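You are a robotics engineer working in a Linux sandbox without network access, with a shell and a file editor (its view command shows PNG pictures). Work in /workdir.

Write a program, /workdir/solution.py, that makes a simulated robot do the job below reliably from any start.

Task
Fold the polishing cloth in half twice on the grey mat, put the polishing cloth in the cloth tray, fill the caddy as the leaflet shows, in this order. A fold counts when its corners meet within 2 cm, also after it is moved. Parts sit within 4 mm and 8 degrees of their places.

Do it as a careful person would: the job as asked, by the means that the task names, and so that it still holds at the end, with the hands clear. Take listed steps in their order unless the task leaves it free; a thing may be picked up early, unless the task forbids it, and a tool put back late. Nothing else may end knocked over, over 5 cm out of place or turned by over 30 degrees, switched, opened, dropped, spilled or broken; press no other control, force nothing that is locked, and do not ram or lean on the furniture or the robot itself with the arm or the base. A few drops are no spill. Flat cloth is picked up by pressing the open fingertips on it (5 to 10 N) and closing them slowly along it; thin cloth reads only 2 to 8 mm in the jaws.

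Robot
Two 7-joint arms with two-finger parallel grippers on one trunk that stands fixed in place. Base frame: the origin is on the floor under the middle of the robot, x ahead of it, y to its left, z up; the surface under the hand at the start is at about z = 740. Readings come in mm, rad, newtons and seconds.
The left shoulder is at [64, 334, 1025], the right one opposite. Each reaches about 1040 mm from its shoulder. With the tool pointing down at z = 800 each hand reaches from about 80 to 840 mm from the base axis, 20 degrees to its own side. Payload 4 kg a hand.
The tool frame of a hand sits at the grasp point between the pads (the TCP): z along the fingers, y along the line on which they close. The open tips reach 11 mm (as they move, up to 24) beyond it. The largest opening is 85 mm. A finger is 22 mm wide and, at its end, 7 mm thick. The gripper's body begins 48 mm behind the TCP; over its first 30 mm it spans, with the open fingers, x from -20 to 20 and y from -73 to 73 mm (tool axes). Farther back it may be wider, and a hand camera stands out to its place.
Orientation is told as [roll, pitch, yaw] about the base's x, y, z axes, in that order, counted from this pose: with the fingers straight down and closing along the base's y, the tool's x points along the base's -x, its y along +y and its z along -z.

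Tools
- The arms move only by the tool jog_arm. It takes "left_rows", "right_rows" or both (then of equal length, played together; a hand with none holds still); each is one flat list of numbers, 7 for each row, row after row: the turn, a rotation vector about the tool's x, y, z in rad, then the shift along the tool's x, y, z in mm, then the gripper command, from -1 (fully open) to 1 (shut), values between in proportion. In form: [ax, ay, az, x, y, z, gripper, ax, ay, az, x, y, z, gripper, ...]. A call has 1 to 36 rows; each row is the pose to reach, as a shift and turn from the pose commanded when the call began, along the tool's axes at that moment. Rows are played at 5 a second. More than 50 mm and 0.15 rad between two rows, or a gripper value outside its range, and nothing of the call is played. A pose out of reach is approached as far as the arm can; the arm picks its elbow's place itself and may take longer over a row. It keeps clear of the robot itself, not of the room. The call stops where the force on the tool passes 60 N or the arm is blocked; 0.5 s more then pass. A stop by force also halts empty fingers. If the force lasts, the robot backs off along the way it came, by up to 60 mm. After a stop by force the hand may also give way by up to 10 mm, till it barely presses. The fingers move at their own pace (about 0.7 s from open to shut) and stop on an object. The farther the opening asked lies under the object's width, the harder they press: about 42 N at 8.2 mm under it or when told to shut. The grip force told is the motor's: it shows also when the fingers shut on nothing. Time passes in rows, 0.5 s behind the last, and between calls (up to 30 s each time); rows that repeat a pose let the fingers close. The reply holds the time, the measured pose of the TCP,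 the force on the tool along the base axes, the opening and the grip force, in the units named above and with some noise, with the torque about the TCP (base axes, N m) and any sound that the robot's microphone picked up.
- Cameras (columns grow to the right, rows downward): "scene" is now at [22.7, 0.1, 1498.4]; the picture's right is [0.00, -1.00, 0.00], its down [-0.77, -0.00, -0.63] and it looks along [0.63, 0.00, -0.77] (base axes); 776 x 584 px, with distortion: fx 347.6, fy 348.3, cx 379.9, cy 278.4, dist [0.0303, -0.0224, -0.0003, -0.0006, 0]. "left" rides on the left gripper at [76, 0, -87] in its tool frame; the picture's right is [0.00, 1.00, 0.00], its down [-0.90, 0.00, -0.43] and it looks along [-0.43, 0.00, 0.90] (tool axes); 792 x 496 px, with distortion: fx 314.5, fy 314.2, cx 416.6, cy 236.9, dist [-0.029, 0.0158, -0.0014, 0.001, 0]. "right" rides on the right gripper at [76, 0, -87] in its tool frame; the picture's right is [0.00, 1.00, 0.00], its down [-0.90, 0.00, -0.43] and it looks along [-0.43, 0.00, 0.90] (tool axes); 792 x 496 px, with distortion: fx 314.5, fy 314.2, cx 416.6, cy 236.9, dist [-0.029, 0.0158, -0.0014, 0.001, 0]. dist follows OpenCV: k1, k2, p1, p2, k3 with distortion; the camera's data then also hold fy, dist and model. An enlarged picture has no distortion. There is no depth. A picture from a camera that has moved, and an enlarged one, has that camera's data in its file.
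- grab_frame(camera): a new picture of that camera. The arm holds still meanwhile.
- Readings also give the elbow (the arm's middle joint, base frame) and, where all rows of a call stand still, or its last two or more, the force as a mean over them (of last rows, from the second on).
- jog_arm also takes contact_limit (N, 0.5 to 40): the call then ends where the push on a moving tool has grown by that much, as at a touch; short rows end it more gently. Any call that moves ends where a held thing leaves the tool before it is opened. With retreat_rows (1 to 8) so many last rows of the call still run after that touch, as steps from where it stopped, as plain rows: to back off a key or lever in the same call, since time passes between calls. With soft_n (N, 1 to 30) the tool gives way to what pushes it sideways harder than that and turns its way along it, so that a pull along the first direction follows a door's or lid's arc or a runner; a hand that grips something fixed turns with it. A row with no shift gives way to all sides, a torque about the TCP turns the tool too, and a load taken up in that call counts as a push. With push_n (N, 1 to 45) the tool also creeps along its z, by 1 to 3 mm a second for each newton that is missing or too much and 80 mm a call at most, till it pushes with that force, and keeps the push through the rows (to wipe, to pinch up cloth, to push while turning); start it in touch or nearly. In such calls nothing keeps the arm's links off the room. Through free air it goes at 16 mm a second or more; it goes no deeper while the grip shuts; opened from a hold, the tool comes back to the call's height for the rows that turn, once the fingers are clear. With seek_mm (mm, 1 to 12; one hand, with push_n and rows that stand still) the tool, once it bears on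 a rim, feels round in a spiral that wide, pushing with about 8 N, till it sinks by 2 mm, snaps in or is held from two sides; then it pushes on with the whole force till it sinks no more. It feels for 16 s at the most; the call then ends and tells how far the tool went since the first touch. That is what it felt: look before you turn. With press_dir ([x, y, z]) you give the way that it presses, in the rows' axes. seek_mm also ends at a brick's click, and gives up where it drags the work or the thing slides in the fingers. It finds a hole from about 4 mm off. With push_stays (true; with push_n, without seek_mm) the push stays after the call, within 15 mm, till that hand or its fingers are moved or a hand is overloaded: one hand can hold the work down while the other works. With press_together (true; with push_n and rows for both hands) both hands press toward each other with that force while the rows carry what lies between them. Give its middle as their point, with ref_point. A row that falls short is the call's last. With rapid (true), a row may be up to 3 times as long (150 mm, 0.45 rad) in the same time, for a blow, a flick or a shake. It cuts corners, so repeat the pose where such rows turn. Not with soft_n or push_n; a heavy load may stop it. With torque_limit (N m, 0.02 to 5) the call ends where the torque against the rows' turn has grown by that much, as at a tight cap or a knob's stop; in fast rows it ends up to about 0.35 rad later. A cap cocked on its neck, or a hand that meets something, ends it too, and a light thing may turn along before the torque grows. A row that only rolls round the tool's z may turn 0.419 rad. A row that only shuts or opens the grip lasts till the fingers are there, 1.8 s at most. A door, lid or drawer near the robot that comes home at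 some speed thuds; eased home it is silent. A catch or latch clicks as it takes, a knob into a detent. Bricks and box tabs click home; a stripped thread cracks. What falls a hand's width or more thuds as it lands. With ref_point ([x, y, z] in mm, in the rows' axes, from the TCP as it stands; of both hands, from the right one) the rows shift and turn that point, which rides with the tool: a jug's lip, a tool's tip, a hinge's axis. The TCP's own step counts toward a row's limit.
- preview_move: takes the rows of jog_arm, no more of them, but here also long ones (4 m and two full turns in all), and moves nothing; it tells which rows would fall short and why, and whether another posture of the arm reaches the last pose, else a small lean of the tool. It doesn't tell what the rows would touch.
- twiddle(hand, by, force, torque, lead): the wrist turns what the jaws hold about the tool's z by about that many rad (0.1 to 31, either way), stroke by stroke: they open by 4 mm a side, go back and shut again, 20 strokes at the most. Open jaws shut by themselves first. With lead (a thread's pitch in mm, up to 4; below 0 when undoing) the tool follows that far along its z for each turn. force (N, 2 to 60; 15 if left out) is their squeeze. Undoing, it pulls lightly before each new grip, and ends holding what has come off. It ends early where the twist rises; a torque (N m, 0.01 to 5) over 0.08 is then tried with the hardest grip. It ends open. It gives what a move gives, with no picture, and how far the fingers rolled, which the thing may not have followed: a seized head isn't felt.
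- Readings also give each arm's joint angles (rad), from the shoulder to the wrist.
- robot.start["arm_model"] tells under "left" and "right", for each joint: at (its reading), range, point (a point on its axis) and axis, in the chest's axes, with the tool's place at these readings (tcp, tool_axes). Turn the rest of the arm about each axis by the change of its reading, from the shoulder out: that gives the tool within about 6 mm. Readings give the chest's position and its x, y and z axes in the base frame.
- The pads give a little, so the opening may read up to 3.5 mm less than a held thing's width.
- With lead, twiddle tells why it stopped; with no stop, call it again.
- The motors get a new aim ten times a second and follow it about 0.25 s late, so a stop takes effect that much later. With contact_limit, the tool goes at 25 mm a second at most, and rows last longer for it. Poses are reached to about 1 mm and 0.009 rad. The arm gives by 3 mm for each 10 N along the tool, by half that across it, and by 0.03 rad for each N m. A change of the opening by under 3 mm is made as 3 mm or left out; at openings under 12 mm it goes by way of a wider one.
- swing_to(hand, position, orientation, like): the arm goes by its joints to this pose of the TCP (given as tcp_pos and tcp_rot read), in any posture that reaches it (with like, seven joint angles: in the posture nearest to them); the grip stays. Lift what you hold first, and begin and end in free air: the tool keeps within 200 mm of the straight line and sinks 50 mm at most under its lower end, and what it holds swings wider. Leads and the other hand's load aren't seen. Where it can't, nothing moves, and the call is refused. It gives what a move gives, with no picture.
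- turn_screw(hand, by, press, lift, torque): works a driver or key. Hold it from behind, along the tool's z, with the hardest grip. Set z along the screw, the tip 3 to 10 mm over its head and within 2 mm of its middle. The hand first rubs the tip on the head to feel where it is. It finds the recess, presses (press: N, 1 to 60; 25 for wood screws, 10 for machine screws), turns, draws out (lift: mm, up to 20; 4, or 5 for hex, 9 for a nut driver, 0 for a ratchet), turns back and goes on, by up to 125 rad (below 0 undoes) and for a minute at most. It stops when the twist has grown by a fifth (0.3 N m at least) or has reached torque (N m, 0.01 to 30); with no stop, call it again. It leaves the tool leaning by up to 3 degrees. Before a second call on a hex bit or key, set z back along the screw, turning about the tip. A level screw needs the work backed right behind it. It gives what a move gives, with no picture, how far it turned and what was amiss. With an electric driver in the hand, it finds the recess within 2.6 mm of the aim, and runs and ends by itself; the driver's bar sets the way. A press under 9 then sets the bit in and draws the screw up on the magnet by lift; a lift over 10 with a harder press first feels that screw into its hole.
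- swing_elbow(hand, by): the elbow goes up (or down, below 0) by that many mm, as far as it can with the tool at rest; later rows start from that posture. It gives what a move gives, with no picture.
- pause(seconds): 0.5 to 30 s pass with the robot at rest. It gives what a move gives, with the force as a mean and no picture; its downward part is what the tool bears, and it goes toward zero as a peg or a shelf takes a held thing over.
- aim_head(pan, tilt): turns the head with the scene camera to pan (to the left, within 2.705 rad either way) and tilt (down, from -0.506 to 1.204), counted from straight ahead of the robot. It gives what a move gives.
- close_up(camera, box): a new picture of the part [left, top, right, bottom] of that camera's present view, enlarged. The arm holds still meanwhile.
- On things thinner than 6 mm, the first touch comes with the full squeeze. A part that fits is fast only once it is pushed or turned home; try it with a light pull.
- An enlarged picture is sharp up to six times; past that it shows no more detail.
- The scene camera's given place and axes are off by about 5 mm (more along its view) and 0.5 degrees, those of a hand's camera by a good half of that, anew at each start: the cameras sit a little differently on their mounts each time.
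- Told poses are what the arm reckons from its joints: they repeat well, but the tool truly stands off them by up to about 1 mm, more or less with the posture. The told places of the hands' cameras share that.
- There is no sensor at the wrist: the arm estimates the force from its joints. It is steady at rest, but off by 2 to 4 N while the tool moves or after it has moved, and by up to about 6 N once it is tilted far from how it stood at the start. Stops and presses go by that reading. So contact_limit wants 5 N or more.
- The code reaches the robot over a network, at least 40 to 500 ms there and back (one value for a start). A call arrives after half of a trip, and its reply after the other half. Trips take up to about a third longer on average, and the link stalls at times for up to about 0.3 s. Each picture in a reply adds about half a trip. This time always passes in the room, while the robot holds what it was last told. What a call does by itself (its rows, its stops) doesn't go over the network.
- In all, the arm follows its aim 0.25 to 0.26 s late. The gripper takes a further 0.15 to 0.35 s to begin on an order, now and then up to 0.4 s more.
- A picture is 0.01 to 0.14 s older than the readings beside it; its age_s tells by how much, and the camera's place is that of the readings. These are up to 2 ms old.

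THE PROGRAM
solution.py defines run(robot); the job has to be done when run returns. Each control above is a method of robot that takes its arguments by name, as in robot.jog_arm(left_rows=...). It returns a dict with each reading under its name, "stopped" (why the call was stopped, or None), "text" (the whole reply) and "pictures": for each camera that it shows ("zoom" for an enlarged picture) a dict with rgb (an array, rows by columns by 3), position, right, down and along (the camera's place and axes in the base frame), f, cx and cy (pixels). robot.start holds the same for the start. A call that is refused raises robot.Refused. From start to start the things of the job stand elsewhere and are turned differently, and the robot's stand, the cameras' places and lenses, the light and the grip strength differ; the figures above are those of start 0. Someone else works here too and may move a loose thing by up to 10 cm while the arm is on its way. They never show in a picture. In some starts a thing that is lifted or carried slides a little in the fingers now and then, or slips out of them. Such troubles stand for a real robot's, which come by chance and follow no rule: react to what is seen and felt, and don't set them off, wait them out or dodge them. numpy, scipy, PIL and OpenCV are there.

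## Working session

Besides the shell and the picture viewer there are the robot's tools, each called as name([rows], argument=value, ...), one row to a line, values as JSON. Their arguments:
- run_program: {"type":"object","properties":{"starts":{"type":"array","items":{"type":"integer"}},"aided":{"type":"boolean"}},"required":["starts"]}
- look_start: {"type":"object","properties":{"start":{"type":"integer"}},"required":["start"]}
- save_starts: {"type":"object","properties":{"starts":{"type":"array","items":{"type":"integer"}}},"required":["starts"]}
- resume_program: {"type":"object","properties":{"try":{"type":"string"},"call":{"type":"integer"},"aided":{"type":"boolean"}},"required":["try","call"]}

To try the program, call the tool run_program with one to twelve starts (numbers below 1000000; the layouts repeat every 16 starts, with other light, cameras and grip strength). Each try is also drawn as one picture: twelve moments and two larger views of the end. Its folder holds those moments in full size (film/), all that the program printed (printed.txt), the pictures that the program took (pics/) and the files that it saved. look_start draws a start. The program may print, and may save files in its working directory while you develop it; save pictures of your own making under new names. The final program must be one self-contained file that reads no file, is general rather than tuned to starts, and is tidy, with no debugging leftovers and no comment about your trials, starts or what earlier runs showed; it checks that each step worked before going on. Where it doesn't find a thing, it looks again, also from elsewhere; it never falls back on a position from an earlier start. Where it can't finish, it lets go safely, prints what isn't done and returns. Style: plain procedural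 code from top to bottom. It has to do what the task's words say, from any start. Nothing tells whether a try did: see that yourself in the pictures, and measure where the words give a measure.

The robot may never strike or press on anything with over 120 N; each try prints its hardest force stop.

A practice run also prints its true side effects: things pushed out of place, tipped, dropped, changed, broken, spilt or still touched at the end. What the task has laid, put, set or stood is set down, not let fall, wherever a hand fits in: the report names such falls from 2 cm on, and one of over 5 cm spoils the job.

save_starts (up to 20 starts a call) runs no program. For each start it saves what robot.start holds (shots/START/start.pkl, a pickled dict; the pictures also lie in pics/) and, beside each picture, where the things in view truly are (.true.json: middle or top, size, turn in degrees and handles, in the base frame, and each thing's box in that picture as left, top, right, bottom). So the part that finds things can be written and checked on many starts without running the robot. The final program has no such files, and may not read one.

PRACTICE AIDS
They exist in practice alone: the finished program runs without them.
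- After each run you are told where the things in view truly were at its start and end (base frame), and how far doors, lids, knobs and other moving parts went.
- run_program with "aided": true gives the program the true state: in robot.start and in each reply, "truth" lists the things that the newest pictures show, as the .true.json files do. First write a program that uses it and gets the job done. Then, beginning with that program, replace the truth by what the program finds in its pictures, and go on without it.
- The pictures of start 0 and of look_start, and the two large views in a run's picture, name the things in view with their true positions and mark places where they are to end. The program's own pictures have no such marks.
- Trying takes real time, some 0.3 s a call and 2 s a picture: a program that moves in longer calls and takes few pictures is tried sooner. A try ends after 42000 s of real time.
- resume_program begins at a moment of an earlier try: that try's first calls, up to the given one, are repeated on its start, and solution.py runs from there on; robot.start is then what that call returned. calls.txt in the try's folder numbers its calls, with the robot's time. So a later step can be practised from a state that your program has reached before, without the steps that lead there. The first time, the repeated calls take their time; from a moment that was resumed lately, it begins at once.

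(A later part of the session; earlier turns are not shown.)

View /workdir/view/b.png

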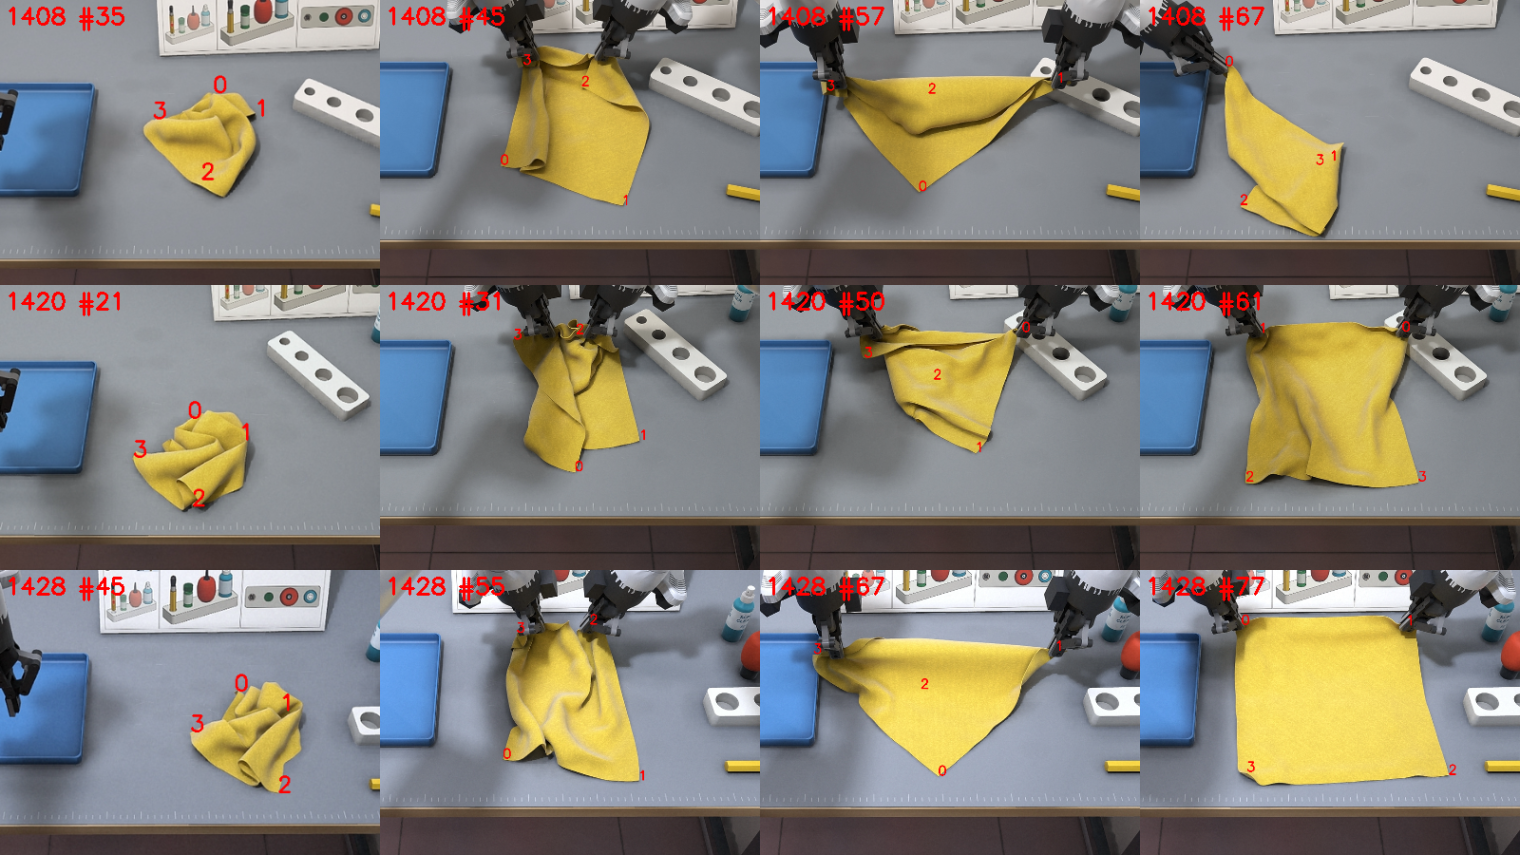

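View /workdir/view/a.png

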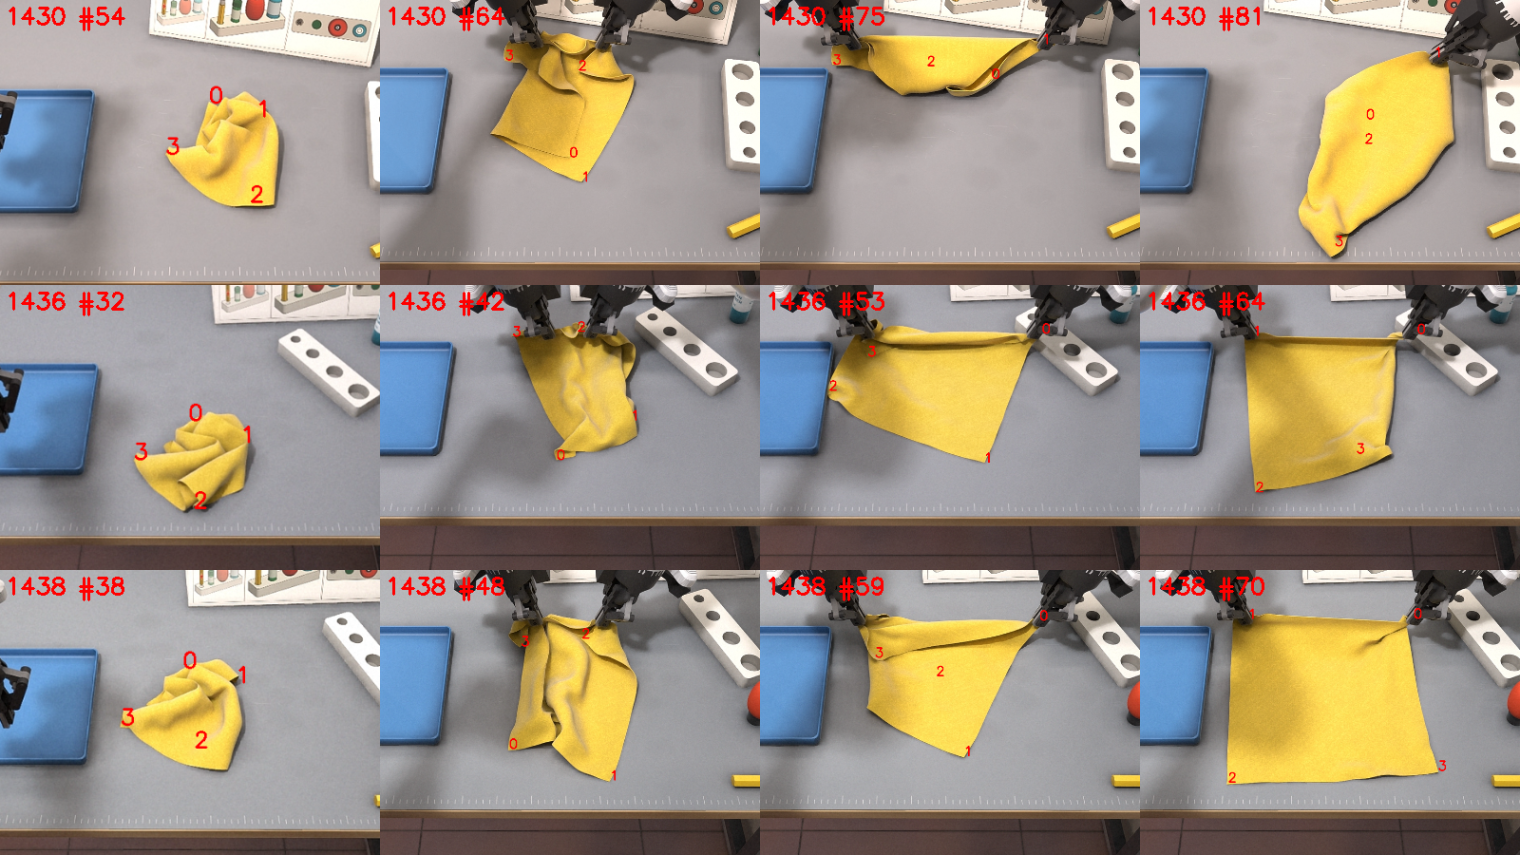

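```bash
cd /workdir; wc -l src/*.py; cat src/g_cloth.py
```

```text
   253 src/a_core.py
   112 src/c_camera.py
   186 src/d_things.py
   122 src/e_paths.py
   331 src/f_parts.py
   798 src/g_cloth.py
   141 src/x_run.py
    65 src/z_dev.py
  2008 total


# ---------------------------------------------------------------- room for the cloth

def spot(ahead, left, up=0.0):
    """A place counted from where the middle of the cloth's near edge is to lie."""
    return state["origin"] + vec(ahead, left, up)


def intrusion(spheres, depth, half_width):
    """How far these balls reach into a patch of the folding area."""
    ahead, left, _ = (spheres[:, :3] - state["origin"]).T
    return np.max(np.minimum(depth - ahead, left + half_width) + spheres[:, 3])


def in_the_way(name, foot, axis, half_width):
    """Whether a part lies in the folding area, or stands where the hand over it would knock it."""
    return intrusion(part_spheres(name, foot, axis), 370, 255 if axis[2] > 0.9 else half_width) > 0


def off_rim(p):
    """How far a place is outside the tray's rim; below zero inside it."""
    return np.abs(level(p - state["tray"]) @ spin(Z, state["tray turn"])).max() - TRAY[0] / 2


def ground(p):
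    """The point of the mat, or of the tray's bottom, under a place."""
    return level(p, TABLE + 4 * (off_rim(p) < 0))


def find_tray_again():
    tray = find_tray(look("scene", state["tray"], 330))
    need(tray is not None, "the tray is not to be seen")
    state["tray"], state["tray turn"] = tray


def move_away(name, room, half_width):
    """Set a part down outside the folding area, with that much room round it."""
    standing = state["parts"][name][1][2] > 0.9 or name != "lens brush"
    goals = [place for p in free_spots(name, lambda p: p[1] < spot(0, -200)[1])
             for place in ([(p, Z)] if standing else [lying(name, *p[:2], turn) for turn in (np.pi, -np.pi / 2)])]
    others = obstacles(name)
    goals = [(foot, axis) for foot, axis in goals if on_mat(foot, 15) and on_mat(foot + 125 * axis, 15)
             and not in_the_way(name, foot, axis, half_width) and distance(part_spheres(name, foot, axis), others) > room]
    _, goal = best_goal(name, goals[:12])
    need(goal, f"there is no place to put the {name}")
    shift_part(name, *goal)


def make_room(half_width):
    """Choose the folding area, to the right of the tray, and move out of it whatever is in the way."""
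    for _ in range(8):
        survey()
        find_tray_again()
        edge = state["tray"][1] - TRAY[0] / 2 * (1 + abs(np.sin(state["tray turn"])))
        state["origin"] = vec(np.clip(395, state["front"] + 55, state["front"] + 120), min(edge - 207, state["wall"] + 530), TABLE)
        name = next((name for name, place in state["parts"].items() if in_the_way(name, *place, half_width)), None)
        middle, angle = state["caddy"]
        caddy = caddy_spheres(middle, angle)
        blocks = intrusion(caddy, 150, 160) > 0
        shifts = sorted((vec(x, -y, 0) for x in range(0, 200, 10) for y in range(0, 160, 10)), key=norm)
        shifts = [shift for patch in [(200, 197)] + [(162, 172)] * bool(blocks) for shift in shifts if intrusion(caddy + [*shift, 0], *patch) < 0]
        if intrusion(caddy, 190, 185) > 0 and shift_caddy(shifts):
            continue
        if name:
            move_away(name, 15, half_width)
        elif blocks and state["parts"]:
            name = min(state["parts"], key=lambda name: distance(part_spheres(name, *state["parts"][name]), caddy))
            move_away(name, 60, half_width)
        else:
            return


def return_caddy():
    """Carry the caddy back if it had to make way for the cloth."""
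    for _ in range(3):
        if norm(state["caddy shift"]) > 35:
            survey()
            shift_caddy([-share * state["caddy shift"] for share in (1, 0.8, 0.6)])


# ---------------------------------------------------------------- seeing the cloth

def cloth_outline(centre, radius):
    """The outline of the cloth as the head sees it against the mat, with a point for each mm or so."""
    view = look("scene", centre, radius)
    cells = grid(state["front"] + np.arange(-2, 520), state["wall"] + np.arange(40, MAT[1] + 40), TABLE + 2)
    yellow = np.pad(evidence(view, "yellow")[1:-1, 1:-1], 1, constant_values=-1)
    if "lens brush" in state["parts"]:
        foot, axis = state["parts"]["lens brush"]
        handle = project(view, foot + rings([(-4, 12), (90, 12)]) @ axes_along(axis).T)
        cv2.fillConvexPoly(yellow, cv2.convexHull(handle.astype(np.int32)), -1)
    mask = cv2.morphologyEx((sample(view, yellow, cells) > 0).astype(np.uint8), cv2.MORPH_CLOSE, np.ones((3, 3)))
    contours = [c for c in cv2.findContours(mask, cv2.RETR_EXTERNAL, cv2.CHAIN_APPROX_NONE)[0] if cv2.contourArea(c) > 3000]
    need(contours, "the cloth is not to be seen")
    columns, rows = max(contours, key=cv2.contourArea)[:, 0].T
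    note('truth', true_corners() - state['origin'] if TRUTH else 0) #dbg
    return level(cells[0, 0], TABLE) + np.column_stack([rows, columns, 0 * rows])


def tip_toward(outline, way):
    """The cloth's farthest point that way, and the way into the cloth from there."""
    points = np.roll(outline, -np.argmax(outline @ way), axis=0)
    inward = unit(unit(points[35:70].mean(axis=0) - points[0]) + unit(points[-70:-35].mean(axis=0) - points[0]) - 0.3 * unit(way))
    return points[0], inward


def corner_toward(outline, way):
    """The cloth's corner that way, and how far in mm it is from a flat, square one."""
    points = np.roll(outline, -np.argmax(outline @ way), axis=0)[:, :2].astype(np.float32)
    lines = [cv2.fitLine(side, cv2.DIST_HUBER, 0, 0.01, 0.01)[:, 0] for side in (points[18:85], points[-85:-18])]
    normals = np.array([(line[1], -line[0]) for line in lines])
    meeting = np.linalg.lstsq(normals, [normal @ line[2:] for normal, line in zip(normals, lines)], rcond=None)[0]
    gaps = np.linalg.norm(points - meeting, axis=1)
    return level(points[gaps.argmin()], TABLE), gaps.min() + 25 * abs(normals[0] @ normals[1])


def near_edge(outline):
    """The cloth's near corners by hand, the ways along that edge (leftward) and off it, and the worst flaw in mm."""
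    found = {hand: corner_toward(outline, SIDE[hand] * Y - X) for hand in HANDS}
    corners = {hand: found[hand][0] for hand in HANDS}
    along = unit(corners["left"] - corners["right"])
    flaws = [flaw for _, flaw in found.values()] + [abs(norm(corners["left"] - corners["right"]) - CLOTH) / 2]
    note('edge', *[c - state['origin'] for c in corners.values()], np.array(flaws)) #dbg
    return corners, along, np.cross(along, Z), max(flaws)


def edge_scores(shade, on_cloth, faint):
    """For each cell, how well a layer's edge runs from there to the last column, with no other edge in the rows beyond it."""
    along, across = np.meshgrid(np.arange(-6, 7), np.arange(-6, 7))
    steps = []
    for slope in (0, -0.4, 0.4, -0.8, 0.8):
        u, w = np.array([across - slope * along, along + slope * across]) / np.hypot(1, slope)
        kernel = u * (np.exp(-u ** 2) - 0.085 * np.exp(-u ** 2 / 6)) * np.exp(-w ** 2 / 12)
        step = cv2.filter2D(shade, -1, 2 * kernel / np.abs(kernel).sum())
        steps.append(np.maximum(step, -0.4 * step) * (1 - 0.3 * abs(slope)))
    edge = np.clip((np.max(steps, axis=0) - faint) / (2 * faint), 0, 1) * on_cloth
    beyond = np.maximum.accumulate((edge * (np.argmax(steps, axis=0) < 3))[::-1])[::-1]
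    scores = edge - 0.3 - 0.8 * np.pad(beyond[6:], ((0, 6), (0, 0)))
    for column in range(scores.shape[1] - 2, -1, -1):
        scores[:, column] += np.maximum(scores[:, column + 1], ndimage.maximum_filter1d(scores[:, column + 1], 3) - 0.22)
    return scores


def corner_cells(corner, side, height):
    """Points half a mm apart round a near corner; rows and columns both run into the cloth."""
    inside = np.arange(-40, 68, 0.5)
    return corner + grid(inside, -side * inside, height)


def is_cloth(view, cells):
    return sample(view, ((np.abs(view["hue"] - 48) < 20) & (view["saturation"] > 0.17)).astype(np.float32), cells) > 0.5


def top_corner(views, corner, side, layers):
    """Where the two edges of the top layer meet, as a steep and a flat view agree on it.

    A curled corner looks blunt; its tip lies midway between the two shoulders.
    """
    cells, rises = corner_cells(corner, side, 3 * layers - 1), np.arange(-4, 6 * layers - 3)
    scores = np.zeros(cells.shape[:2]) - np.abs(rises - 2)[:, None, None]
    for view, faint, weight in zip(views, (0.015, 0.025), (0.6, 1)):
        cloth, pixels = is_cloth(view, cells), project(view, cells)
        need(cloth.mean() > 0.1, "the cloth's corner is not to be seen")
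        shade = sample(view, np.log(cv2.GaussianBlur(view["rgb"][..., :2].mean(axis=2, dtype=np.float32), (0, 0), 0.7) + 6), cells)
        shade = np.where(cloth, shade, np.minimum(shade, np.median(shade[cloth]) - 0.5))
        shown = ndimage.maximum_filter(cloth, 3) & np.all((pixels > 2) & (pixels + 3 < view["rgb"].shape[1::-1]), axis=-1)
        wedge = np.where(shown, edge_scores(shade, shown, faint) + edge_scores(shade.T, shown.T, faint).T, -500)
        sight = cells[108, 108] - view["place"]
        parallax = 2 * sight[:2] * (1, -side) / sight[2]
        scores += [weight * ndimage.shift(ndimage.maximum_filter(wedge, 3), rise * parallax, order=0, cval=-500) for rise in rises]
    rise, row, column = np.unravel_index(np.argmax(scores), scores.shape)
    rows, columns = np.indices(cells.shape[:2])
    nearby = np.where(np.hypot(rows - row, columns - column) < 50, scores.max(axis=0) + 0.3 * (rows + columns), -np.inf)
    shoulders = [np.argmax(nearby + bias * (rows - columns)) for bias in (0.7, -0.7)]
    return cells.reshape(-1, 3)[shoulders].mean(axis=0) + rises[rise] * Z


def lowest_corner(view, corner, side, top):
    """The corner that shows from under the top one near where it is expected; if none does, it lies hidden."""
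    cells, inward = corner_cells(corner, side, 1.5), vec(1, -side, 0)
    cloth = ndimage.binary_opening(is_cloth(view, cells), np.ones((3, 3)))
    labels = ndimage.label(cloth)[0]
    cloth = labels == np.argmax(np.bincount(labels[cloth], minlength=1))
    points = cells[cloth & (cv2.GaussianBlur(cloth.astype(np.float32), (0, 0), 5) < 0.4)]
    covered = unproject(view, project(view, top), corner[2] + 1.5)
    points = points[(np.linalg.norm(points - corner, axis=1) < 22) & (np.linalg.norm(points - covered, axis=1) > 5)]
    if len(points):
        return ground(points[np.argmin(points @ inward)] - 1.5 * inward)
    return corner + inward * np.maximum(inward * (top - corner), 0)


def stray_edges(corner):
    """How many square mm of edges run across the folded cloth whose near right corner lies there."""
    step_aside(*HANDS)
    view, cells = look("scene", corner + vec(80, 80, 0), 130), corner + grid(np.arange(-15, 180), np.arange(-15, 180), 6)
    inner = ndimage.binary_erosion(ndimage.binary_fill_holes(is_cloth(view, cells)), iterations=38)
    steps = ndimage.gaussian_gradient_magnitude(sample(view, np.log(view["value"]), cells), 1)
    note('flap', int(np.sum(steps[inner] > 0.03))); tag('flap') #dbg
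    return np.sum(steps[inner] > 0.03)


# ---------------------------------------------------------------- handling the cloth

def slant(hand, inward, forward=0.0):
    """The tool closing along x, with its camera outward and its fingers pointing inward and forward."""
    return pointed(pointed(upright(SIDE[hand] * Y), -SIDE[hand] * Y, inward), X, forward)


def closing_along(hand, way):
    """The tool straight down and closing that way, with its camera outward or away from the robot."""
    side = np.cross(Z, way)
    return upright(side * np.sign(side @ (X + 1.5 * SIDE[hand] * Y)))


def within_reach(hand, place):
    return norm(level(place - SHOULDER[hand])) < 735


def step_aside(*hands):
    """Take the hands up and out to their own sides."""
    ways = {}
    for hand in hands:
        p = state["aim"][hand][0]
        ways[hand] = [(level(p, max(p[2], 860)),), (spot(20, SIDE[hand] * 300, 190), upright(X), 30)]
    need(move(ways, step=48), "a hand was stopped on its way")


def kept_clear(p, R):
    """The waypoint that has the shut fingertips at p, with the tool set more upright if it would touch something."""
    def room(waypoint):
        own = hand_spheres(0)
        own[:, :3] = waypoint[0] + own[:, :3] @ waypoint[1].T
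        return min(distance(own[8:], obstacles()), 12)

    lean = np.cross(R[:, 2], -Z)
    return max((tips_at(p, spin(lean, share * np.arcsin(norm(lean))) @ R) for share in (0, 0.25, 0.5, 0.75, 1)), key=room)


def sweep(grips, layers, drop):
    """Pin the cloth with one finger and slowly sweep its edge against that finger with the other, which is lower by that drop.

    The drop has to be less than the cloth's thickness, or the pinning finger bears no load and the lowest layer slides under it.
    """
    press, steps = 2 if layers == 1 else 5, int(min(bite for _, _, bite in grips.values()) / 3.3)
    above, down, shut = {}, {}, {}
    for hand, (edge, inward, bite) in grips.items():
        spare = next((spare for spare in (10 + 2 * layers, 9) if abs(off_rim(edge - spare * inward)) > 13), 6)
        R, gap = closing_along(hand, inward), bite + spare
        stretch = level(edge + bite * inward - SHOULDER[hand])
        lean = np.clip((norm(stretch) - 705) / 250, 0.15 * (OTHER[hand] in state["pinching"] and R[0, 0] > 0.95), 0.2)
        R = pointed(R, R[:, 0], lean * np.sign(stretch @ R[:, 0]))

        def at(opening, height=0):
            tilt = min(drop / (opening + 7), 0.035 * min(layers, 2))
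            up = height - press + 10 * lean + (opening / 2 + 7) * tilt
            return tips_at(ground(edge) + (bite - opening / 2) * inward + up * Z, pointed(R, inward, tilt), opening)
        above[hand], down[hand] = [at(gap, 100)] * bool(norm(tips(hand) - edge) > 60) + [at(gap, 26)], at(gap)
        shut[hand] = [at(opening) for opening in (*np.linspace(gap, 13, steps)[1:], 0)]
    need(move(above, step=48), "a hand was stopped on its way to the cloth")
    move(down, step=6, hold=1, contact_limit=22 + 8 * (layers > 1))
    need(all(tips(hand)[2] < ground(tips(hand))[2] + 14 for hand in grips), "a finger met something on its way to the cloth")
    note('F', *[state['now'][hand + '_wrist_force'][2] for hand in grips]) #dbg
    move(shut, hold=3)
    note('W', layers, *[width(hand) for hand in grips]) #dbg


def pinch(grips, layers=1, least=1.35):
    """Take hold of the cloth; a grip is a point of its edge, the way into it and how far in to pin it.

    A hand that gets too little tries again farther in.
    """
    need(layers > 1 or all(clear_of_rim(edge, inward) for edge, inward, _ in grips.values()), "the cloth lies against the tray")
    for more, least in ((0, least), (0.6, least), (1.2, 0.9)):
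        sweep(grips, layers, 0.68 * layers + more * (layers == 1))
        state["pinching"].update({hand: bite for hand, (_, _, bite) in grips.items() if width(hand) >= least})
< truncated lines 287-531 >
...s[hand], pointed(closing_along(hand, back - SIDE[hand] * along), 0.1 * back - SIDE[hand] * along, 0.25))
             for hand in HANDS}
    if not succeeds(carry, ways(((217, 78, 0), (167, 105, 0.1), (117, 110, 0.3), (62, 80, 0.6), (36, 52, 0.78))), step=30, hold=1):
        need(all(tips(hand)[0] < corners[hand][0] + 120 for hand in HANDS), "the cloth slipped")
    outline = cloth_outline(spot(60, 0), 200)
    for hand in HANDS:
        moved = outline[np.argmax(outline @ (SIDE[hand] * along - back))]
        note('moved', hand, moved - corners[hand], state['pinching'].get(hand)) #dbg
        if norm(moved - corners[hand]) < 35:
            corners[hand] = moved
    move({hand: [kept_clear(p, R) for p, R in way] for hand, way in ways(((14, 33, 0.9), (0, 10, 1))).items()}, step=20, hold=1)
    release(*HANDS)
    return corners


def finger_way(hand, places, layers, heights):
    """Waypoints for the shut fingertips, straight down, at these heights over that many layers of cloth."""
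    R = upright(state["aim"][hand][1][:, 0])
    return [tips_at(ground(place) + (2 * layers + up) * Z, R) for place, up in zip(places, heights)]


def pat(places, layers):
    """Tip over what stands up at the top layer's rim and press it flat; a place is a point of the rim and the way in."""
    def way(insides, heights):
        return {hand: finger_way(hand, place + np.outer(insides, inward), layers, heights) for hand, (place, inward) in places.items()}

    need(move(way((42, 42), (60, 25)), step=48), "a hand was stopped on its way to the cloth")
    move(way((40, 12, 8, 8), (13, 11, 6, -3.5)), step=10, hold=1)
    note('F', *[state['now'][hand + '_wrist_force'][2] for hand in places]) #dbg
    move(way((8, 8), (15, 50)))


def rub(strokes, layers, press=2.0):
    """Draw the top layer along with the shut fingertips; a stroke is a place and a shift. Short ones are left out."""
    def way(shares, heights):
        return {hand: finger_way(hand, place + np.outer(shares, shift), layers, heights) for hand, (place, shift) in strokes.items()}

    strokes = {hand: stroke for hand, stroke in strokes.items() if norm(stroke[1]) > 3.5}
    if strokes:
        note('rub', *[x for hand, (p, s) in strokes.items() for x in (hand, p - state['origin'], s)]) #dbg
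        need(move(way((0, 0), (70, 30)), step=48), "a hand was stopped on its way to the cloth")
        move(way((0, 0, 0, 1), (10, -press, -press, -press)), step=8, hold=1)
        note('F', *[state['now'][hand + '_wrist_force'][2] for hand in strokes]) #dbg
        move(way((1, 1), (15, 60)), step=45)


def peek(places, layers):
    """Look aslant at near corners of the cloth; a place is a corner and its side. Returns where the top layer's and the lowest lie."""
    views, seen = {hand: [] for hand in places}, {}
    for out, up, tip in ((65, 180, 0), (125, 150, 0.12)):
        ways, centres = {}, {}
        for hand, (corner, side) in places.items():
            outward, centres[hand] = heading(2.1 * side), corner + vec(12, -8 * side, 2 * layers)
            R = pointed(upright(outward), -outward, tip)
            ways[hand] = (centres[hand] + out * outward + up * Z - R @ state["cameras"][hand]["place"], R, OPEN)
        need(move(ways, step=48, hold=1), "a hand was stopped on its way")
        for hand in places:
            views[hand].append(look(hand, centres[hand], 58))
    for hand, (corner, side) in places.items():
        top = top_corner(views[hand], corner, side, layers)
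        seen[hand] = ground(top), lowest_corner(views[hand][0], corner, side, top)
        peeked(hand, corner, side, layers, top, seen[hand][1]) #dbg
    return seen


def match_corners(corners):
    """Rub the top layer till its corners lie on the two below. Returns the lower two, and how far to the right the top layer lies."""
    along, back = edge_axes(corners)
    inward = {hand: unit(back - SIDE[hand] * along) for hand in HANDS}
    pat({hand: (corners[hand], inward[hand]) for hand in HANDS}, 2)
    outward = dict.fromkeys(HANDS, np.zeros(3))
    for tries in range(6):
        seen = peek({hand: (corners[hand], SIDE[hand]) for hand in HANDS}, 2)
        for hand, (_, outermost) in seen.items():
            if norm(outward[hand]) > 8 and (outermost - corners[hand]) @ unit(outward[hand]) > 9:
                seen[hand] = outermost, corners[hand]
        tops, corners = ({hand: seen[hand][layer] for hand in HANDS} for layer in (0, 1))
        errors = {hand: corners[hand] + 3 * inward[hand] - 3 * along - tops[hand] for hand in HANDS}
        note('errors', *errors.values()) #dbg
        need(max(map(norm, errors.values())) < 60, "the first fold is far out")
        left, right = (errors[hand] @ along for hand in HANDS)
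        aside, stretch = (left + right) / 2, max(left - right - 8, 0) / 2
        if max(abs(aside), stretch, *(abs(error @ back) for error in errors.values())) < 4.5 + 1.5 * tries:
            return corners, aside + 3
        behind = {hand: max(errors[hand] @ back, 0) * back for hand in HANDS}
        outward = {hand: 1.2 * max(SIDE[hand] * aside + stretch, 0) * SIDE[hand] * along + min(errors[hand] @ back, 0) * back for hand in HANDS}
        rub({hand: (tops[hand] + 110 * back - 22 * SIDE[hand] * along, 1.3 * behind[hand]) for hand in HANDS}, 2)
        rub({hand: (tops[hand] + behind[hand] + 36 * inward[hand], outward[hand]) for hand in HANDS}, 2)
    raise Failed("the corners of the first fold won't meet")


def left_behind():
    """Whether the lower layer still lies on the mat where the right hand has lifted the cloth's end."""
    view = look("right", tips("right"), 95)
    cells = level(tips("right"), TABLE + 1) + grid(np.arange(-35, -5), np.arange(26, 38), 0)
    note('behind', np.mean(sample(view, evidence(view, "yellow"), cells) > 0), true_corners() - tips('right') if TRUTH else 0) #dbg
    return np.mean(sample(view, evidence(view, "yellow"), cells) > 0) > 0.5


def fold_again(corners, beyond, bite):
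    """Take the left end of the doubled cloth with both hands and turn it over onto the right end, like a page, or that far beyond.

    Returns whether the hands had both layers; if not, they have put the end back.
    """
    along, back = edge_axes(corners)
    step_aside(*HANDS)
    outline = cloth_outline(spot(80, 0), 200)

    def rim(outline, corner, outward, ahead):
        points = outline[np.abs((outline - corner) @ back - ahead) < 6]
        need(len(points), "the cloth is not where it was")
        return corner + ahead * back + np.max((points - corner) @ outward) * outward

    depth = np.max(((outline - corners["left"]) @ back)[(corners["left"] - outline) @ along < 60], initial=0) - 7
    note('depth', depth, beyond) #dbg
    need(130 < depth < 180, "the first fold is not in half")
    pinch({"left": (rim(outline, corners["left"], along, depth - 14), -along, 44)}, layers=2, least=3.1)
    carry({"left": [(tips("left") + 14 * Z, pointed(pointed(upright(back), -back, 0.2), -along, 0.9))]})
    drawn = cloth_outline(corners["left"] + vec(60, -40, 0), 120)
    tag('left'); note('corner', tip_toward(drawn, along - back)[0] - corners['left']) #dbg
    pinch({"right": (rim(drawn, tip_toward(drawn, along - back)[0], along, 54), -along, bite)}, layers=2, least=3.1)
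    starts = {hand: (tips(hand), state["aim"][hand][1]) for hand in HANDS}
    ends = {"left": rim(outline, corners["right"], -along, depth - 22) + (52 - beyond) * along,
            "right": corners["right"] + 58 * back + (60 - beyond) * along}
    short = (norm(level(ends["left"] - SHOULDER["left"])) - 690) / 290
    lasts = {"left": pointed(pointed(upright(back), back, np.clip(short / 2, -0.1, 0.2)), -along, max(short + 0.1, 0.64)),
             "right": pointed(upright(back), along, 0.9)}

    def ways(steps):
        return {hand: [(level(p, TABLE) + share * (ends[hand] - level(p, TABLE)) + up * Z,
                        Rotation.from_rotvec(turn_between(R, lasts[hand]) * min(1.6 * share, 1)).as_matrix() @ R) for share, up in steps]
                for hand, (p, R) in starts.items()}

    carry(ways([(0.1, 38)]), step=30, hold=1)
    if left_behind():
        carry(ways([(0, 14)]), step=12)
        release("right")
        step_aside("right")
        release("left")
        return False
    for step in ((0.29, 73), (0.36, 81), (0.43, 87), (0.5, 90), (0.59, 87)):
        carry(ways([step]), step=30, hold=1)
        raise_elbow()
    carry(ways(((0.7, 77), (0.88, 47), (1, 20))), step=30, hold=1)
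    note('W', *map(width, HANDS)); look("scene", spot(70, -70), 120); tag('down') #dbg
    move({hand: (state["aim"][hand][0] + 3 * Z, None, 26) for hand in HANDS}, hold=1)
    state["pinching"].clear()
    wiped = {"left": (state["aim"]["left"][0] - 52 * along - 7 * Z,),
             "right": tips_at(ends["right"] - 58 * along + 14 * Z, pointed(upright(back), along, 0.36), 26)}
    move({hand: [wiped[hand], (wiped[hand][0] + vec(0, 40 * (hand == "left"), 60),)] for hand in HANDS}, step=15)
    stray_edges(corners["right"]); tag('wiped') #dbg
    for most in (100, 300):
        iron(corners["right"], along)
        if stray_edges(corners["right"]) < most:
            return True
    raise Failed("a layer of the cloth flipped over")


def hold_down(place):
    """Press the folded cloth to the mat there with the left hand's shut fingertips."""
    way = [tips_at(place + up * Z, slant("left", 0.5)) for up in (80, 30, 3)]
    need(move({"left": way[:2]}, step=48) and move({"left": way[2]}, step=8, hold=1), "a hand was stopped on its way to the cloth")
    note('pin', state['now']['left_wrist_force']) #dbg


def let_up():
    """Lift the left hand off the cloth that it held down."""
    move({"left": [(state["aim"]["left"][0] + shift,) for shift in (20 * Z, vec(0, 90, 90))]})


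def iron(corner, along):
    """Hold the folded cloth down and stroke its right edge open and flat."""
    back = np.cross(along, Z)
    pin = corner + 38 * back + 130 * along
    need(move({"right": tips_at(corner + 60 * back + 30 * along + 70 * Z, upright(back))}, step=48), "a hand was stopped on its way")
    hold_down(pin)
    for ahead, up in ((130, 1), (55, -2), (18, -2)):
        end = corner + ahead * back
        stroke = finger_way("right", end + np.outer((70, 70, 70, 4, 4), unit(pin - end)), 4, (40, 20, up, up, 30))
        need(move({"right": stroke[:2]}) and move({"right": stroke[2:]}, step=10), "a hand was stopped as it stroked the cloth")
    let_up()


def match_top_corner(hand, corner, along, goal, tolerance):
    """Rub the uppermost of the four corners till it lies about so far ahead and left of the lowest.

    A rub drags the layer below along too, so on the mat the slack is first taken up with the cloth held down.
    """
    back = np.cross(along, Z)
    diagonal = unit(along + back)
    for tries in range(6):
        top, lowest = peek({hand: (corner, -1)}, 4)[hand]
        if tries == 0 and off_rim(corner) < 0:
            corner = lowest
        error = corner + goal[0] * back + goal[1] * along - top
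        note('error', error) #dbg
        need(norm(error) < 60, "the second fold is far out")
        if norm(error) < tolerance + 1.5 * tries:
            return
        error -= tolerance / 3 * unit(error)
        inward, press = max(error @ along, 0) * along + max(error @ back, 0) * back, 2 + 0.6 * tries
        outward = error - inward
        rub({hand: (top + 100 * unit(inward) + 25 * diagonal, 1.2 * inward)}, 4, press)
        held = hand == "right" and tries == 0 and norm(outward) > 3.5
        if held:
            hold_down(corner + 50 * diagonal + 95 * outward / min(outward @ along, outward @ back))
        if error @ along < -10 and tries % 2:
            rub({hand: (top + 125 * back + 22 * along, (error @ along) * along)}, 4, press)
        else:
            rub({hand: (top + inward + 30 * diagonal, 1.1 * outward)}, 4, press)
        pat({hand: (corner, diagonal)}, 4)
        if held:
            let_up()
    raise Failed("the corners of the second fold won't meet")


def folded_outline():
    """Look at the tray and the cloth with the hands out of the way, and check that the cloth is a square of half its size."""
    step_aside(*HANDS)
    need(move({"left": (spot(-20, 480, 200),)}), "a hand was stopped on its way")
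    find_tray_again()
    outline = cloth_outline(spot(80, 130), 280)
    sides = cv2.minAreaRect(outline[:, :2].astype(np.float32))[1]
    note('square', np.array(sides), max(map(off_rim, outline)), min(map(off_rim, outline))) #dbg
    need(all(0.44 < side / CLOTH < 0.62 for side in sides), "the cloth has come unfolded")
    return outline


def draw_into_tray(outline):
    """Take the folded cloth by its last crease and draw it over the rim into the tray.

    The pinch pulls the upper layers ahead; with the fingers pointing forward, the bend round their tips makes up for that.
    """
    far, near = (corner_toward(outline, Y + side * X)[0] for side in (1, -1))
    crease = outline[np.argmin(np.linalg.norm(outline - (far + near) / 2 + 5 * X, axis=1))]
    pinch({"left": (crease, np.cross(unit(far - near), Z), 28)}, layers=4)
    left = heading(state["tray turn"] + np.pi / 2)
    R, end = closing_along("left", left), state["tray"] + 56 * left
    way = [(tips("left") + vec(10, 20, 30), 0), (end - 190 * left + 75 * Z, 0.25), (end - 60 * left + 62 * Z, 0.55), (end + 20 * Z, 0.6)]
    carry({"left": [(p, pointed(R, left, lean)) for p, lean in way]}, step=25, hold=1)
    release("left")


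def put_in_tray():
    """Move the folded cloth into the tray and see that its corners still meet there."""
    for _ in range(4):
        outline = folded_outline()
        if max(map(off_rim, outline)) < 0:
            corner, left = ground(corner_toward(outline, -X - Y)[0]), heading(state["tray turn"] + np.pi / 2)
            tag('drawn') #dbg
            pat({"left": (corner, unit(left + np.cross(left, Z)))}, 4)
            match_top_corner("left", corner, left, (1, 4), 10)
            need(max(map(off_rim, folded_outline())) < 0, "the cloth lies on the tray's rim")
            return
        need(min(map(off_rim, outline)) > 10, "the cloth lies on the tray's rim")
        if not succeeds(draw_into_tray, outline):
            free_hands()
    raise Failed("the cloth won't go into the tray")


def fold_cloth():
    """Spread the cloth, fold it twice and put it in the tray."""
    if not succeeds(attempt, make_room, 215, tries=3):
        attempt(make_room, 180)
    note('origin', state['origin'], state['front']) #dbg
    corners = fold_once(spread())
    for bite in (44, 47, 50):
        corners, aside = match_corners(corners)
        tag('once') #dbg
        beyond = np.clip(aside - 1, -2, 7)
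        if fold_again(corners, beyond, bite):
            break
    else:
        raise Failed("the fingers can't get hold of both layers")
    match_top_corner("right", corners["right"], edge_axes(corners)[0], (-4, -6), 8)
    tag('twice') #dbg
    put_in_tray()
    tag('tray') #dbg
```

```bash
cd /workdir; sed -n 283,535p src/g_cloth.py
```

```text
def pinch_tips(found):
    """Pinch tips of the cloth (place, way in, flaw), and note which hands have got a clean corner."""
    pinch({hand: (tip, inward, 32) for hand, (tip, inward, _) in found.items()})
    state["by corner"].update({hand: flaw < 14 and width(hand) < 3.6 for hand, (_, _, flaw) in found.items()})


def release(*hands):
    """Open the fingers a little and draw them up without dragging the cloth."""
    move({hand: (state["aim"][hand][0] + 3 * Z, None, 24) for hand in hands}, hold=1)
    ways = {}
    for hand in hands:
        p, R = state["aim"][hand]
        ways[hand] = [(p + 25 * Z - 8 * level(R[:, 2]), None, 36), (p + 70 * Z - 20 * level(R[:, 2]),)]
        state["pinching"].pop(hand, None)
    move(ways, step=20)


def carry(ways, **options):
    """Move the fingertips that pinch the cloth through these places and rotations."""
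    arrived = move({hand: [kept_clear(p, R) for p, R in way] for hand, way in ways.items()}, **options)
    state["pinching"] = {hand: bite for hand, bite in state["pinching"].items() if width(hand) > 0.7}
    need(all(hand in state["pinching"] for hand in ways), "the cloth slipped")
    need(arrived or "contact_limit" in options, "a hand was stopped as it carried the cloth")


def carry_abreast(span, way, aside=0.0, **options):
    """Carry the cloth with the hands side by side; the way is a list of (ahead, up, slant)."""
    carry({hand: [(spot(ahead, aside + SIDE[hand] * span / 2, up), slant(hand, inward, inward / 5 + max(spot(ahead, 0)[0] - 680, 0) / 400))
                  for ahead, up, inward in way] for hand in HANDS}, **options)


def lay_out(span, aside=0.0, drag=0.0):
    """Lay the hanging cloth down away from the robot, so that its lowest part is nearest, and look at it."""
    if span > 330:
        carry_abreast(span, [(-20, 235, 0.5), (40, 175, 0.3), (155, 85, 0.15)], step=30)
        carry_abreast(span - 15, [(190, 62, 0.12)])
    else:
        carry_abreast(span, [(-20 - drag, 298, 0.6), (85 - drag, 205, 0.6), (225 - drag, 80, 0.3), (262, 52, 0.3)], aside, step=30)
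    return cloth_outline(spot(110, 0), 230)


def straighten(span, outline, tolerance):
    """Lay the cloth, held by two corners, down anew till its near edge lies straight and centred. Returns its outline and whether it does."""
    aside = 0.0
    for tries in range(3):
        corners, along, _, flaw = near_edge(outline)
        off_centre = (corners["left"] + corners["right"])[1] / 2 - spot(0, 0)[1]
        if flaw < tolerance + 2 * tries and -15 < off_centre < 8 and along[1] > 0.99:
            return outline, True
        if tries < 2:
            aside = np.clip(aside - off_centre * (flaw < 16), -40, 40)
            carry_abreast(span, [(105, 260, 0.6), (55, 335, 0.6), (-20, 335, 0.6)], aside, hold=4)
            outline = lay_out(span, aside, 55)
    return outline, False


def take_near_side():
    """Pinch the cloth as it lies: its nearest tip with the right hand, its edge near the leftmost tip with the left."""
    step_aside(*HANDS)
    outline = cloth_outline(spot(150, 40), 400)
    near, inward = tip_toward(outline, -X - 0.5 * Y)
    left = tip_toward(outline, Y)[0]
    along = unit(left - near)
    back = np.cross(along, Z)
    side = outline[np.abs((left - outline) @ along - 55) < 2]
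    pinch({"right": (near, inward, 33)})
    carry({"right": [(tips("right") + 8 * Z, pointed(state["aim"]["right"][1], Y - 0.5 * X, 0.3))]})
    pinch({"left": (side[np.argmin(side @ back)], back, 38)})


def hang(taut):
    """Lift the cloth by both grips and, if asked, draw them apart till it is taut. Returns their distance."""
    span = min(norm(tips("left") - tips("right")), 380)
    carry_abreast(span, [(110, 150, 0.3), (90, 340, 0.6), (-20, 365, 0.6)], hold=1 if taut else 4)
    if taut:
        carry_abreast(min(span + 120, 410), [(-20, 365, 0.6)], step=2.2, contact_limit=5)
        note('taut', span, norm(tips("left") - tips("right")), state['now']['left_wrist_force'], state['now']['right_wrist_force']) #dbg
        span = norm(tips("left") - tips("right")) - 5
        carry_abreast(span, [(-20, 365, 0.6)], hold=4)
    return span


def trail(hand):
    """Let the cloth hang from one hand and lay it down so that its lowest part lies near the other. Returns its outline."""
    step_aside(OTHER[hand])
    carry({hand: [(spot(ahead, SIDE[hand] * out, up), slant(hand, inward, inward / 5))
                  for ahead, out, up, inward in ((150, 110, 220, 0.45), (20, 40, 365, 0.6), (0, 20, 365, 0.6), (0, 20, 365, 0.6),
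                                                 (90, 70, 240, 0.6), (230, 170, 55, 0.6))]}, step=30)
    return cloth_outline(spot(110, 0), 230)


def can_take(hand, tip, inward):
    """Whether this hand gets at a tip of the cloth while the other holds its far side."""
    ahead, left, _ = tip - state["origin"]
    return -SIDE[hand] * left < min(120, 150 - 1.2 * ahead) and within_reach(hand, tip + 32 * inward)


def clear_of_rim(edge, inward):
    """Whether the fingers can pinch the cloth's edge here without the tray's rim between or under them."""
    outer, inner = off_rim(edge - 16 * inward), off_rim(edge + 36 * inward)
    return outer * inner > 0 and min(abs(outer + 2), abs(inner + 2)) > 10


def fingers_fit(tip, inward):
    """Whether the open fingers can come down on either side of this tip of the cloth."""
    outer, inner = tip - 16 * inward, tip + 36 * inward
    fingers = np.array([[*p + up * Z, radius] for p in (outer, inner) for up, radius in ((12, 14), (60, 25), (110, 55))])
    return distance(fingers, obstacles()) > 0 and min(outer[0], inner[0]) > state["front"] + 4 and clear_of_rim(tip, inward)


def best_tip(outline, angles, cost):
    """Of the cloth's tips in these directions, the cheapest that is like a corner. Returns it, the way in and its flaw."""
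    options = [(*tip_toward(outline, heading(angle)), corner_toward(outline, heading(angle))[1]) for angle in angles]
    return min(options, key=lambda option: min(option[2], 60) + cost(*option[:2]) + 100 * (not fingers_fit(*option[:2])))


def lowest_tip(hand, outline):
    """The corner that hung lowest and now lies nearest, for this hand to take."""
    return best_tip(outline, np.pi + np.linspace(-0.8, 0.8, 5), lambda tip, inward: tip[0] / 4 + 25 * (not can_take(hand, tip, inward)))


def take_any_tip():
    """Pinch a tip of the cloth wherever it has come to lie, and lift it."""
    def cost(tip, inward):
        missed = sum(norm(tip - earlier) < 25 for earlier in state["tips tried"])
        return norm(tip - spot(100, 0)) / 10 + 60 * missed + 200 * (not any(within_reach(hand, tip + 32 * inward) for hand in HANDS))

    for hand in HANDS:
        park(hand)
    tip, inward, flaw = best_tip(cloth_outline(spot(150, 60), 420), np.arange(16) * np.pi / 8, cost)
    hand = "left" if tip[1] > 0 else "right"
    state["tips tried"].append(tip)
    step_aside(*HANDS)
    pinch_tips({hand: (tip, inward, flaw)})
    carry({hand: [(tips(hand) + 110 * Z, state["aim"][hand][1])]})


def take_with_both_hands():
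    """Give each free hand a grip on the cloth. Returns whether the grips will bear a pull."""
    if "tips tried" not in state:
        state["tips tried"], state["by corner"] = [], dict.fromkeys(HANDS, False)
        take_near_side()
        return False
    if not state["pinching"]:
        take_any_tip()
    for hand in HANDS:
        if hand not in state["pinching"]:
            pinch_tips({hand: lowest_tip(hand, trail(OTHER[hand]))})
    return True


def near_tips(outline):
    """For each hand, the near corner on its side, the way into the cloth there and the corner's flaw."""
    corners, along, back, _ = near_edge(outline)
    return {hand: (corners[hand], unit(back - SIDE[hand] * along), corner_toward(outline, SIDE[hand] * Y - X)[1]) for hand in HANDS}


def take_near_corners(span):
    """Lay the open cloth down and take it anew by its near corners."""
    carry_abreast(span, [(235, 36, 0.2)])
    release(*HANDS)
    step_aside(*HANDS)
    pinch_tips(near_tips(cloth_outline(spot(110, 0), 230)))


def take_lowest_tip(span, outline):
    """Let go with the hand that has held longer and, if it gets there, pinch the cloth's lowest tip with it."""
    hand = next(iter(state["pinching"]))
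    if state["by corner"][hand] and not can_take(hand, *lowest_tip(hand, outline)[:2]):
        hand = OTHER[hand]
    if span <= 330:
        carry_abreast(span, [(240, 48, 0.6)])
    release(hand)
    tip, inward, flaw = lowest_tip(hand, outline)
    note('tip', hand, tip - state['origin'], inward, flaw) #dbg
    if can_take(hand, tip, inward):
        pinch_tips({hand: (tip, inward, flaw)})


def open_out(tolerance):
    """Hang the cloth from both hands and lay it out. Returns its outline if it lies flat; if not, takes a better grip."""
    span = hang(take_with_both_hands())
    by_edge = 255 < span < 308
    outline = lay_out(span, drag=30 * by_edge)
    corners, along, _, flaw = near_edge(outline)
    open_wide = span < 310 and along[1] > 0.9 and flaw < 20
    if by_edge and along[1] > 0.9 and flaw < (45 if span > 275 or all(state["by corner"].values()) else 12):
        if min(corner[0] for corner in corners.values()) < spot(16, 0)[0]:
            outline, flat = straighten(span, outline, tolerance)
            if flat:
                return outline
            open_wide = True
    if open_wide and all(fingers_fit(tip, inward) for tip, inward, _ in near_tips(outline).values()):
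        take_near_corners(span)
    else:
        take_lowest_tip(span, outline)
    return None


def spread():
    """Lay the cloth out flat, whatever state it is in, and keep hold of its far corners. Returns its outline.

    Whichever way a cloth hangs, its lowest point is a corner. So each hand in turn takes the lowest point,
    till they hold the two ends of one edge. A hand that loses its grip takes a new one in the next round.
    """
    for rounds in range(10):
        try:
            if (outline := open_out(11 + max(rounds - 3, 0))) is not None:
                return outline
        except Failed as trouble:
            note('LOST', trouble, list(state['pinching'])) #dbg
            need(len(state["pinching"]) < 2, str(trouble))
    raise Failed("the cloth won't lie flat")


def edge_axes(corners):
    """The ways along the near edge (leftward) and off it."""
    along = unit(corners["left"] - corners["right"])
    return along, np.cross(along, Z)


def fold_once(outline):
    """Bring the far corners, which the hands hold, back onto the near ones, and return these.

    The lower half turns a little as the fold rolls over it, so the aim is taken again just before the end.
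    """
    def ways(steps):
        along, back = edge_axes(corners)
        middle = (corners["left"] + corners["right"]) / 2 - 2 * along
        return {hand: [(middle + (insets[hand] + ahead) * back + SIDE[hand] * (span / 2 + 5 * share) * along + up * Z,
                        Rotation.from_rotvec(turns[hand] * share).as_matrix() @ firsts[hand]) for ahead, up, share in steps] for hand in HANDS}

    corners, along, back, _ = near_edge(outline)
    tag('flat') #dbg
    span = np.clip(norm(tips("left") - tips("right")), 262, 285)
    insets = {hand: np.interp(width(hand), (1.9, 2.3), (28, 17)) for hand in HANDS}
    firsts = {hand: state["aim"][hand][1] for hand in HANDS}
    turns = {hand: turn_between(firsts[hand], pointed(closing_along(hand, back - SIDE[hand] * along), 0.1 * back - SIDE[hand] * along, 0.25))
             for hand in HANDS}
    if not succeeds(carry, ways(((217, 78, 0), (167, 105, 0.1), (117, 110, 0.3), (62, 80, 0.6), (36, 52, 0.78))), step=30, hold=1):
        need(all(tips(hand)[0] < corners[hand][0] + 120 for hand in HANDS), "the cloth slipped")
    outline = cloth_outline(spot(60, 0), 200)
    for hand in HANDS:
        moved = outline[np.argmax(outline @ (SIDE[hand] * along - back))]
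        note('moved', hand, moved - corners[hand], state['pinching'].get(hand)) #dbg
        if norm(moved - corners[hand]) < 35:
            corners[hand] = moved
    move({hand: [kept_clear(p, R) for p, R in way] for hand, way in ways(((14, 33, 0.9), (0, 10, 1))).items()}, step=20, hold=1)
    release(*HANDS)
    return corners
```

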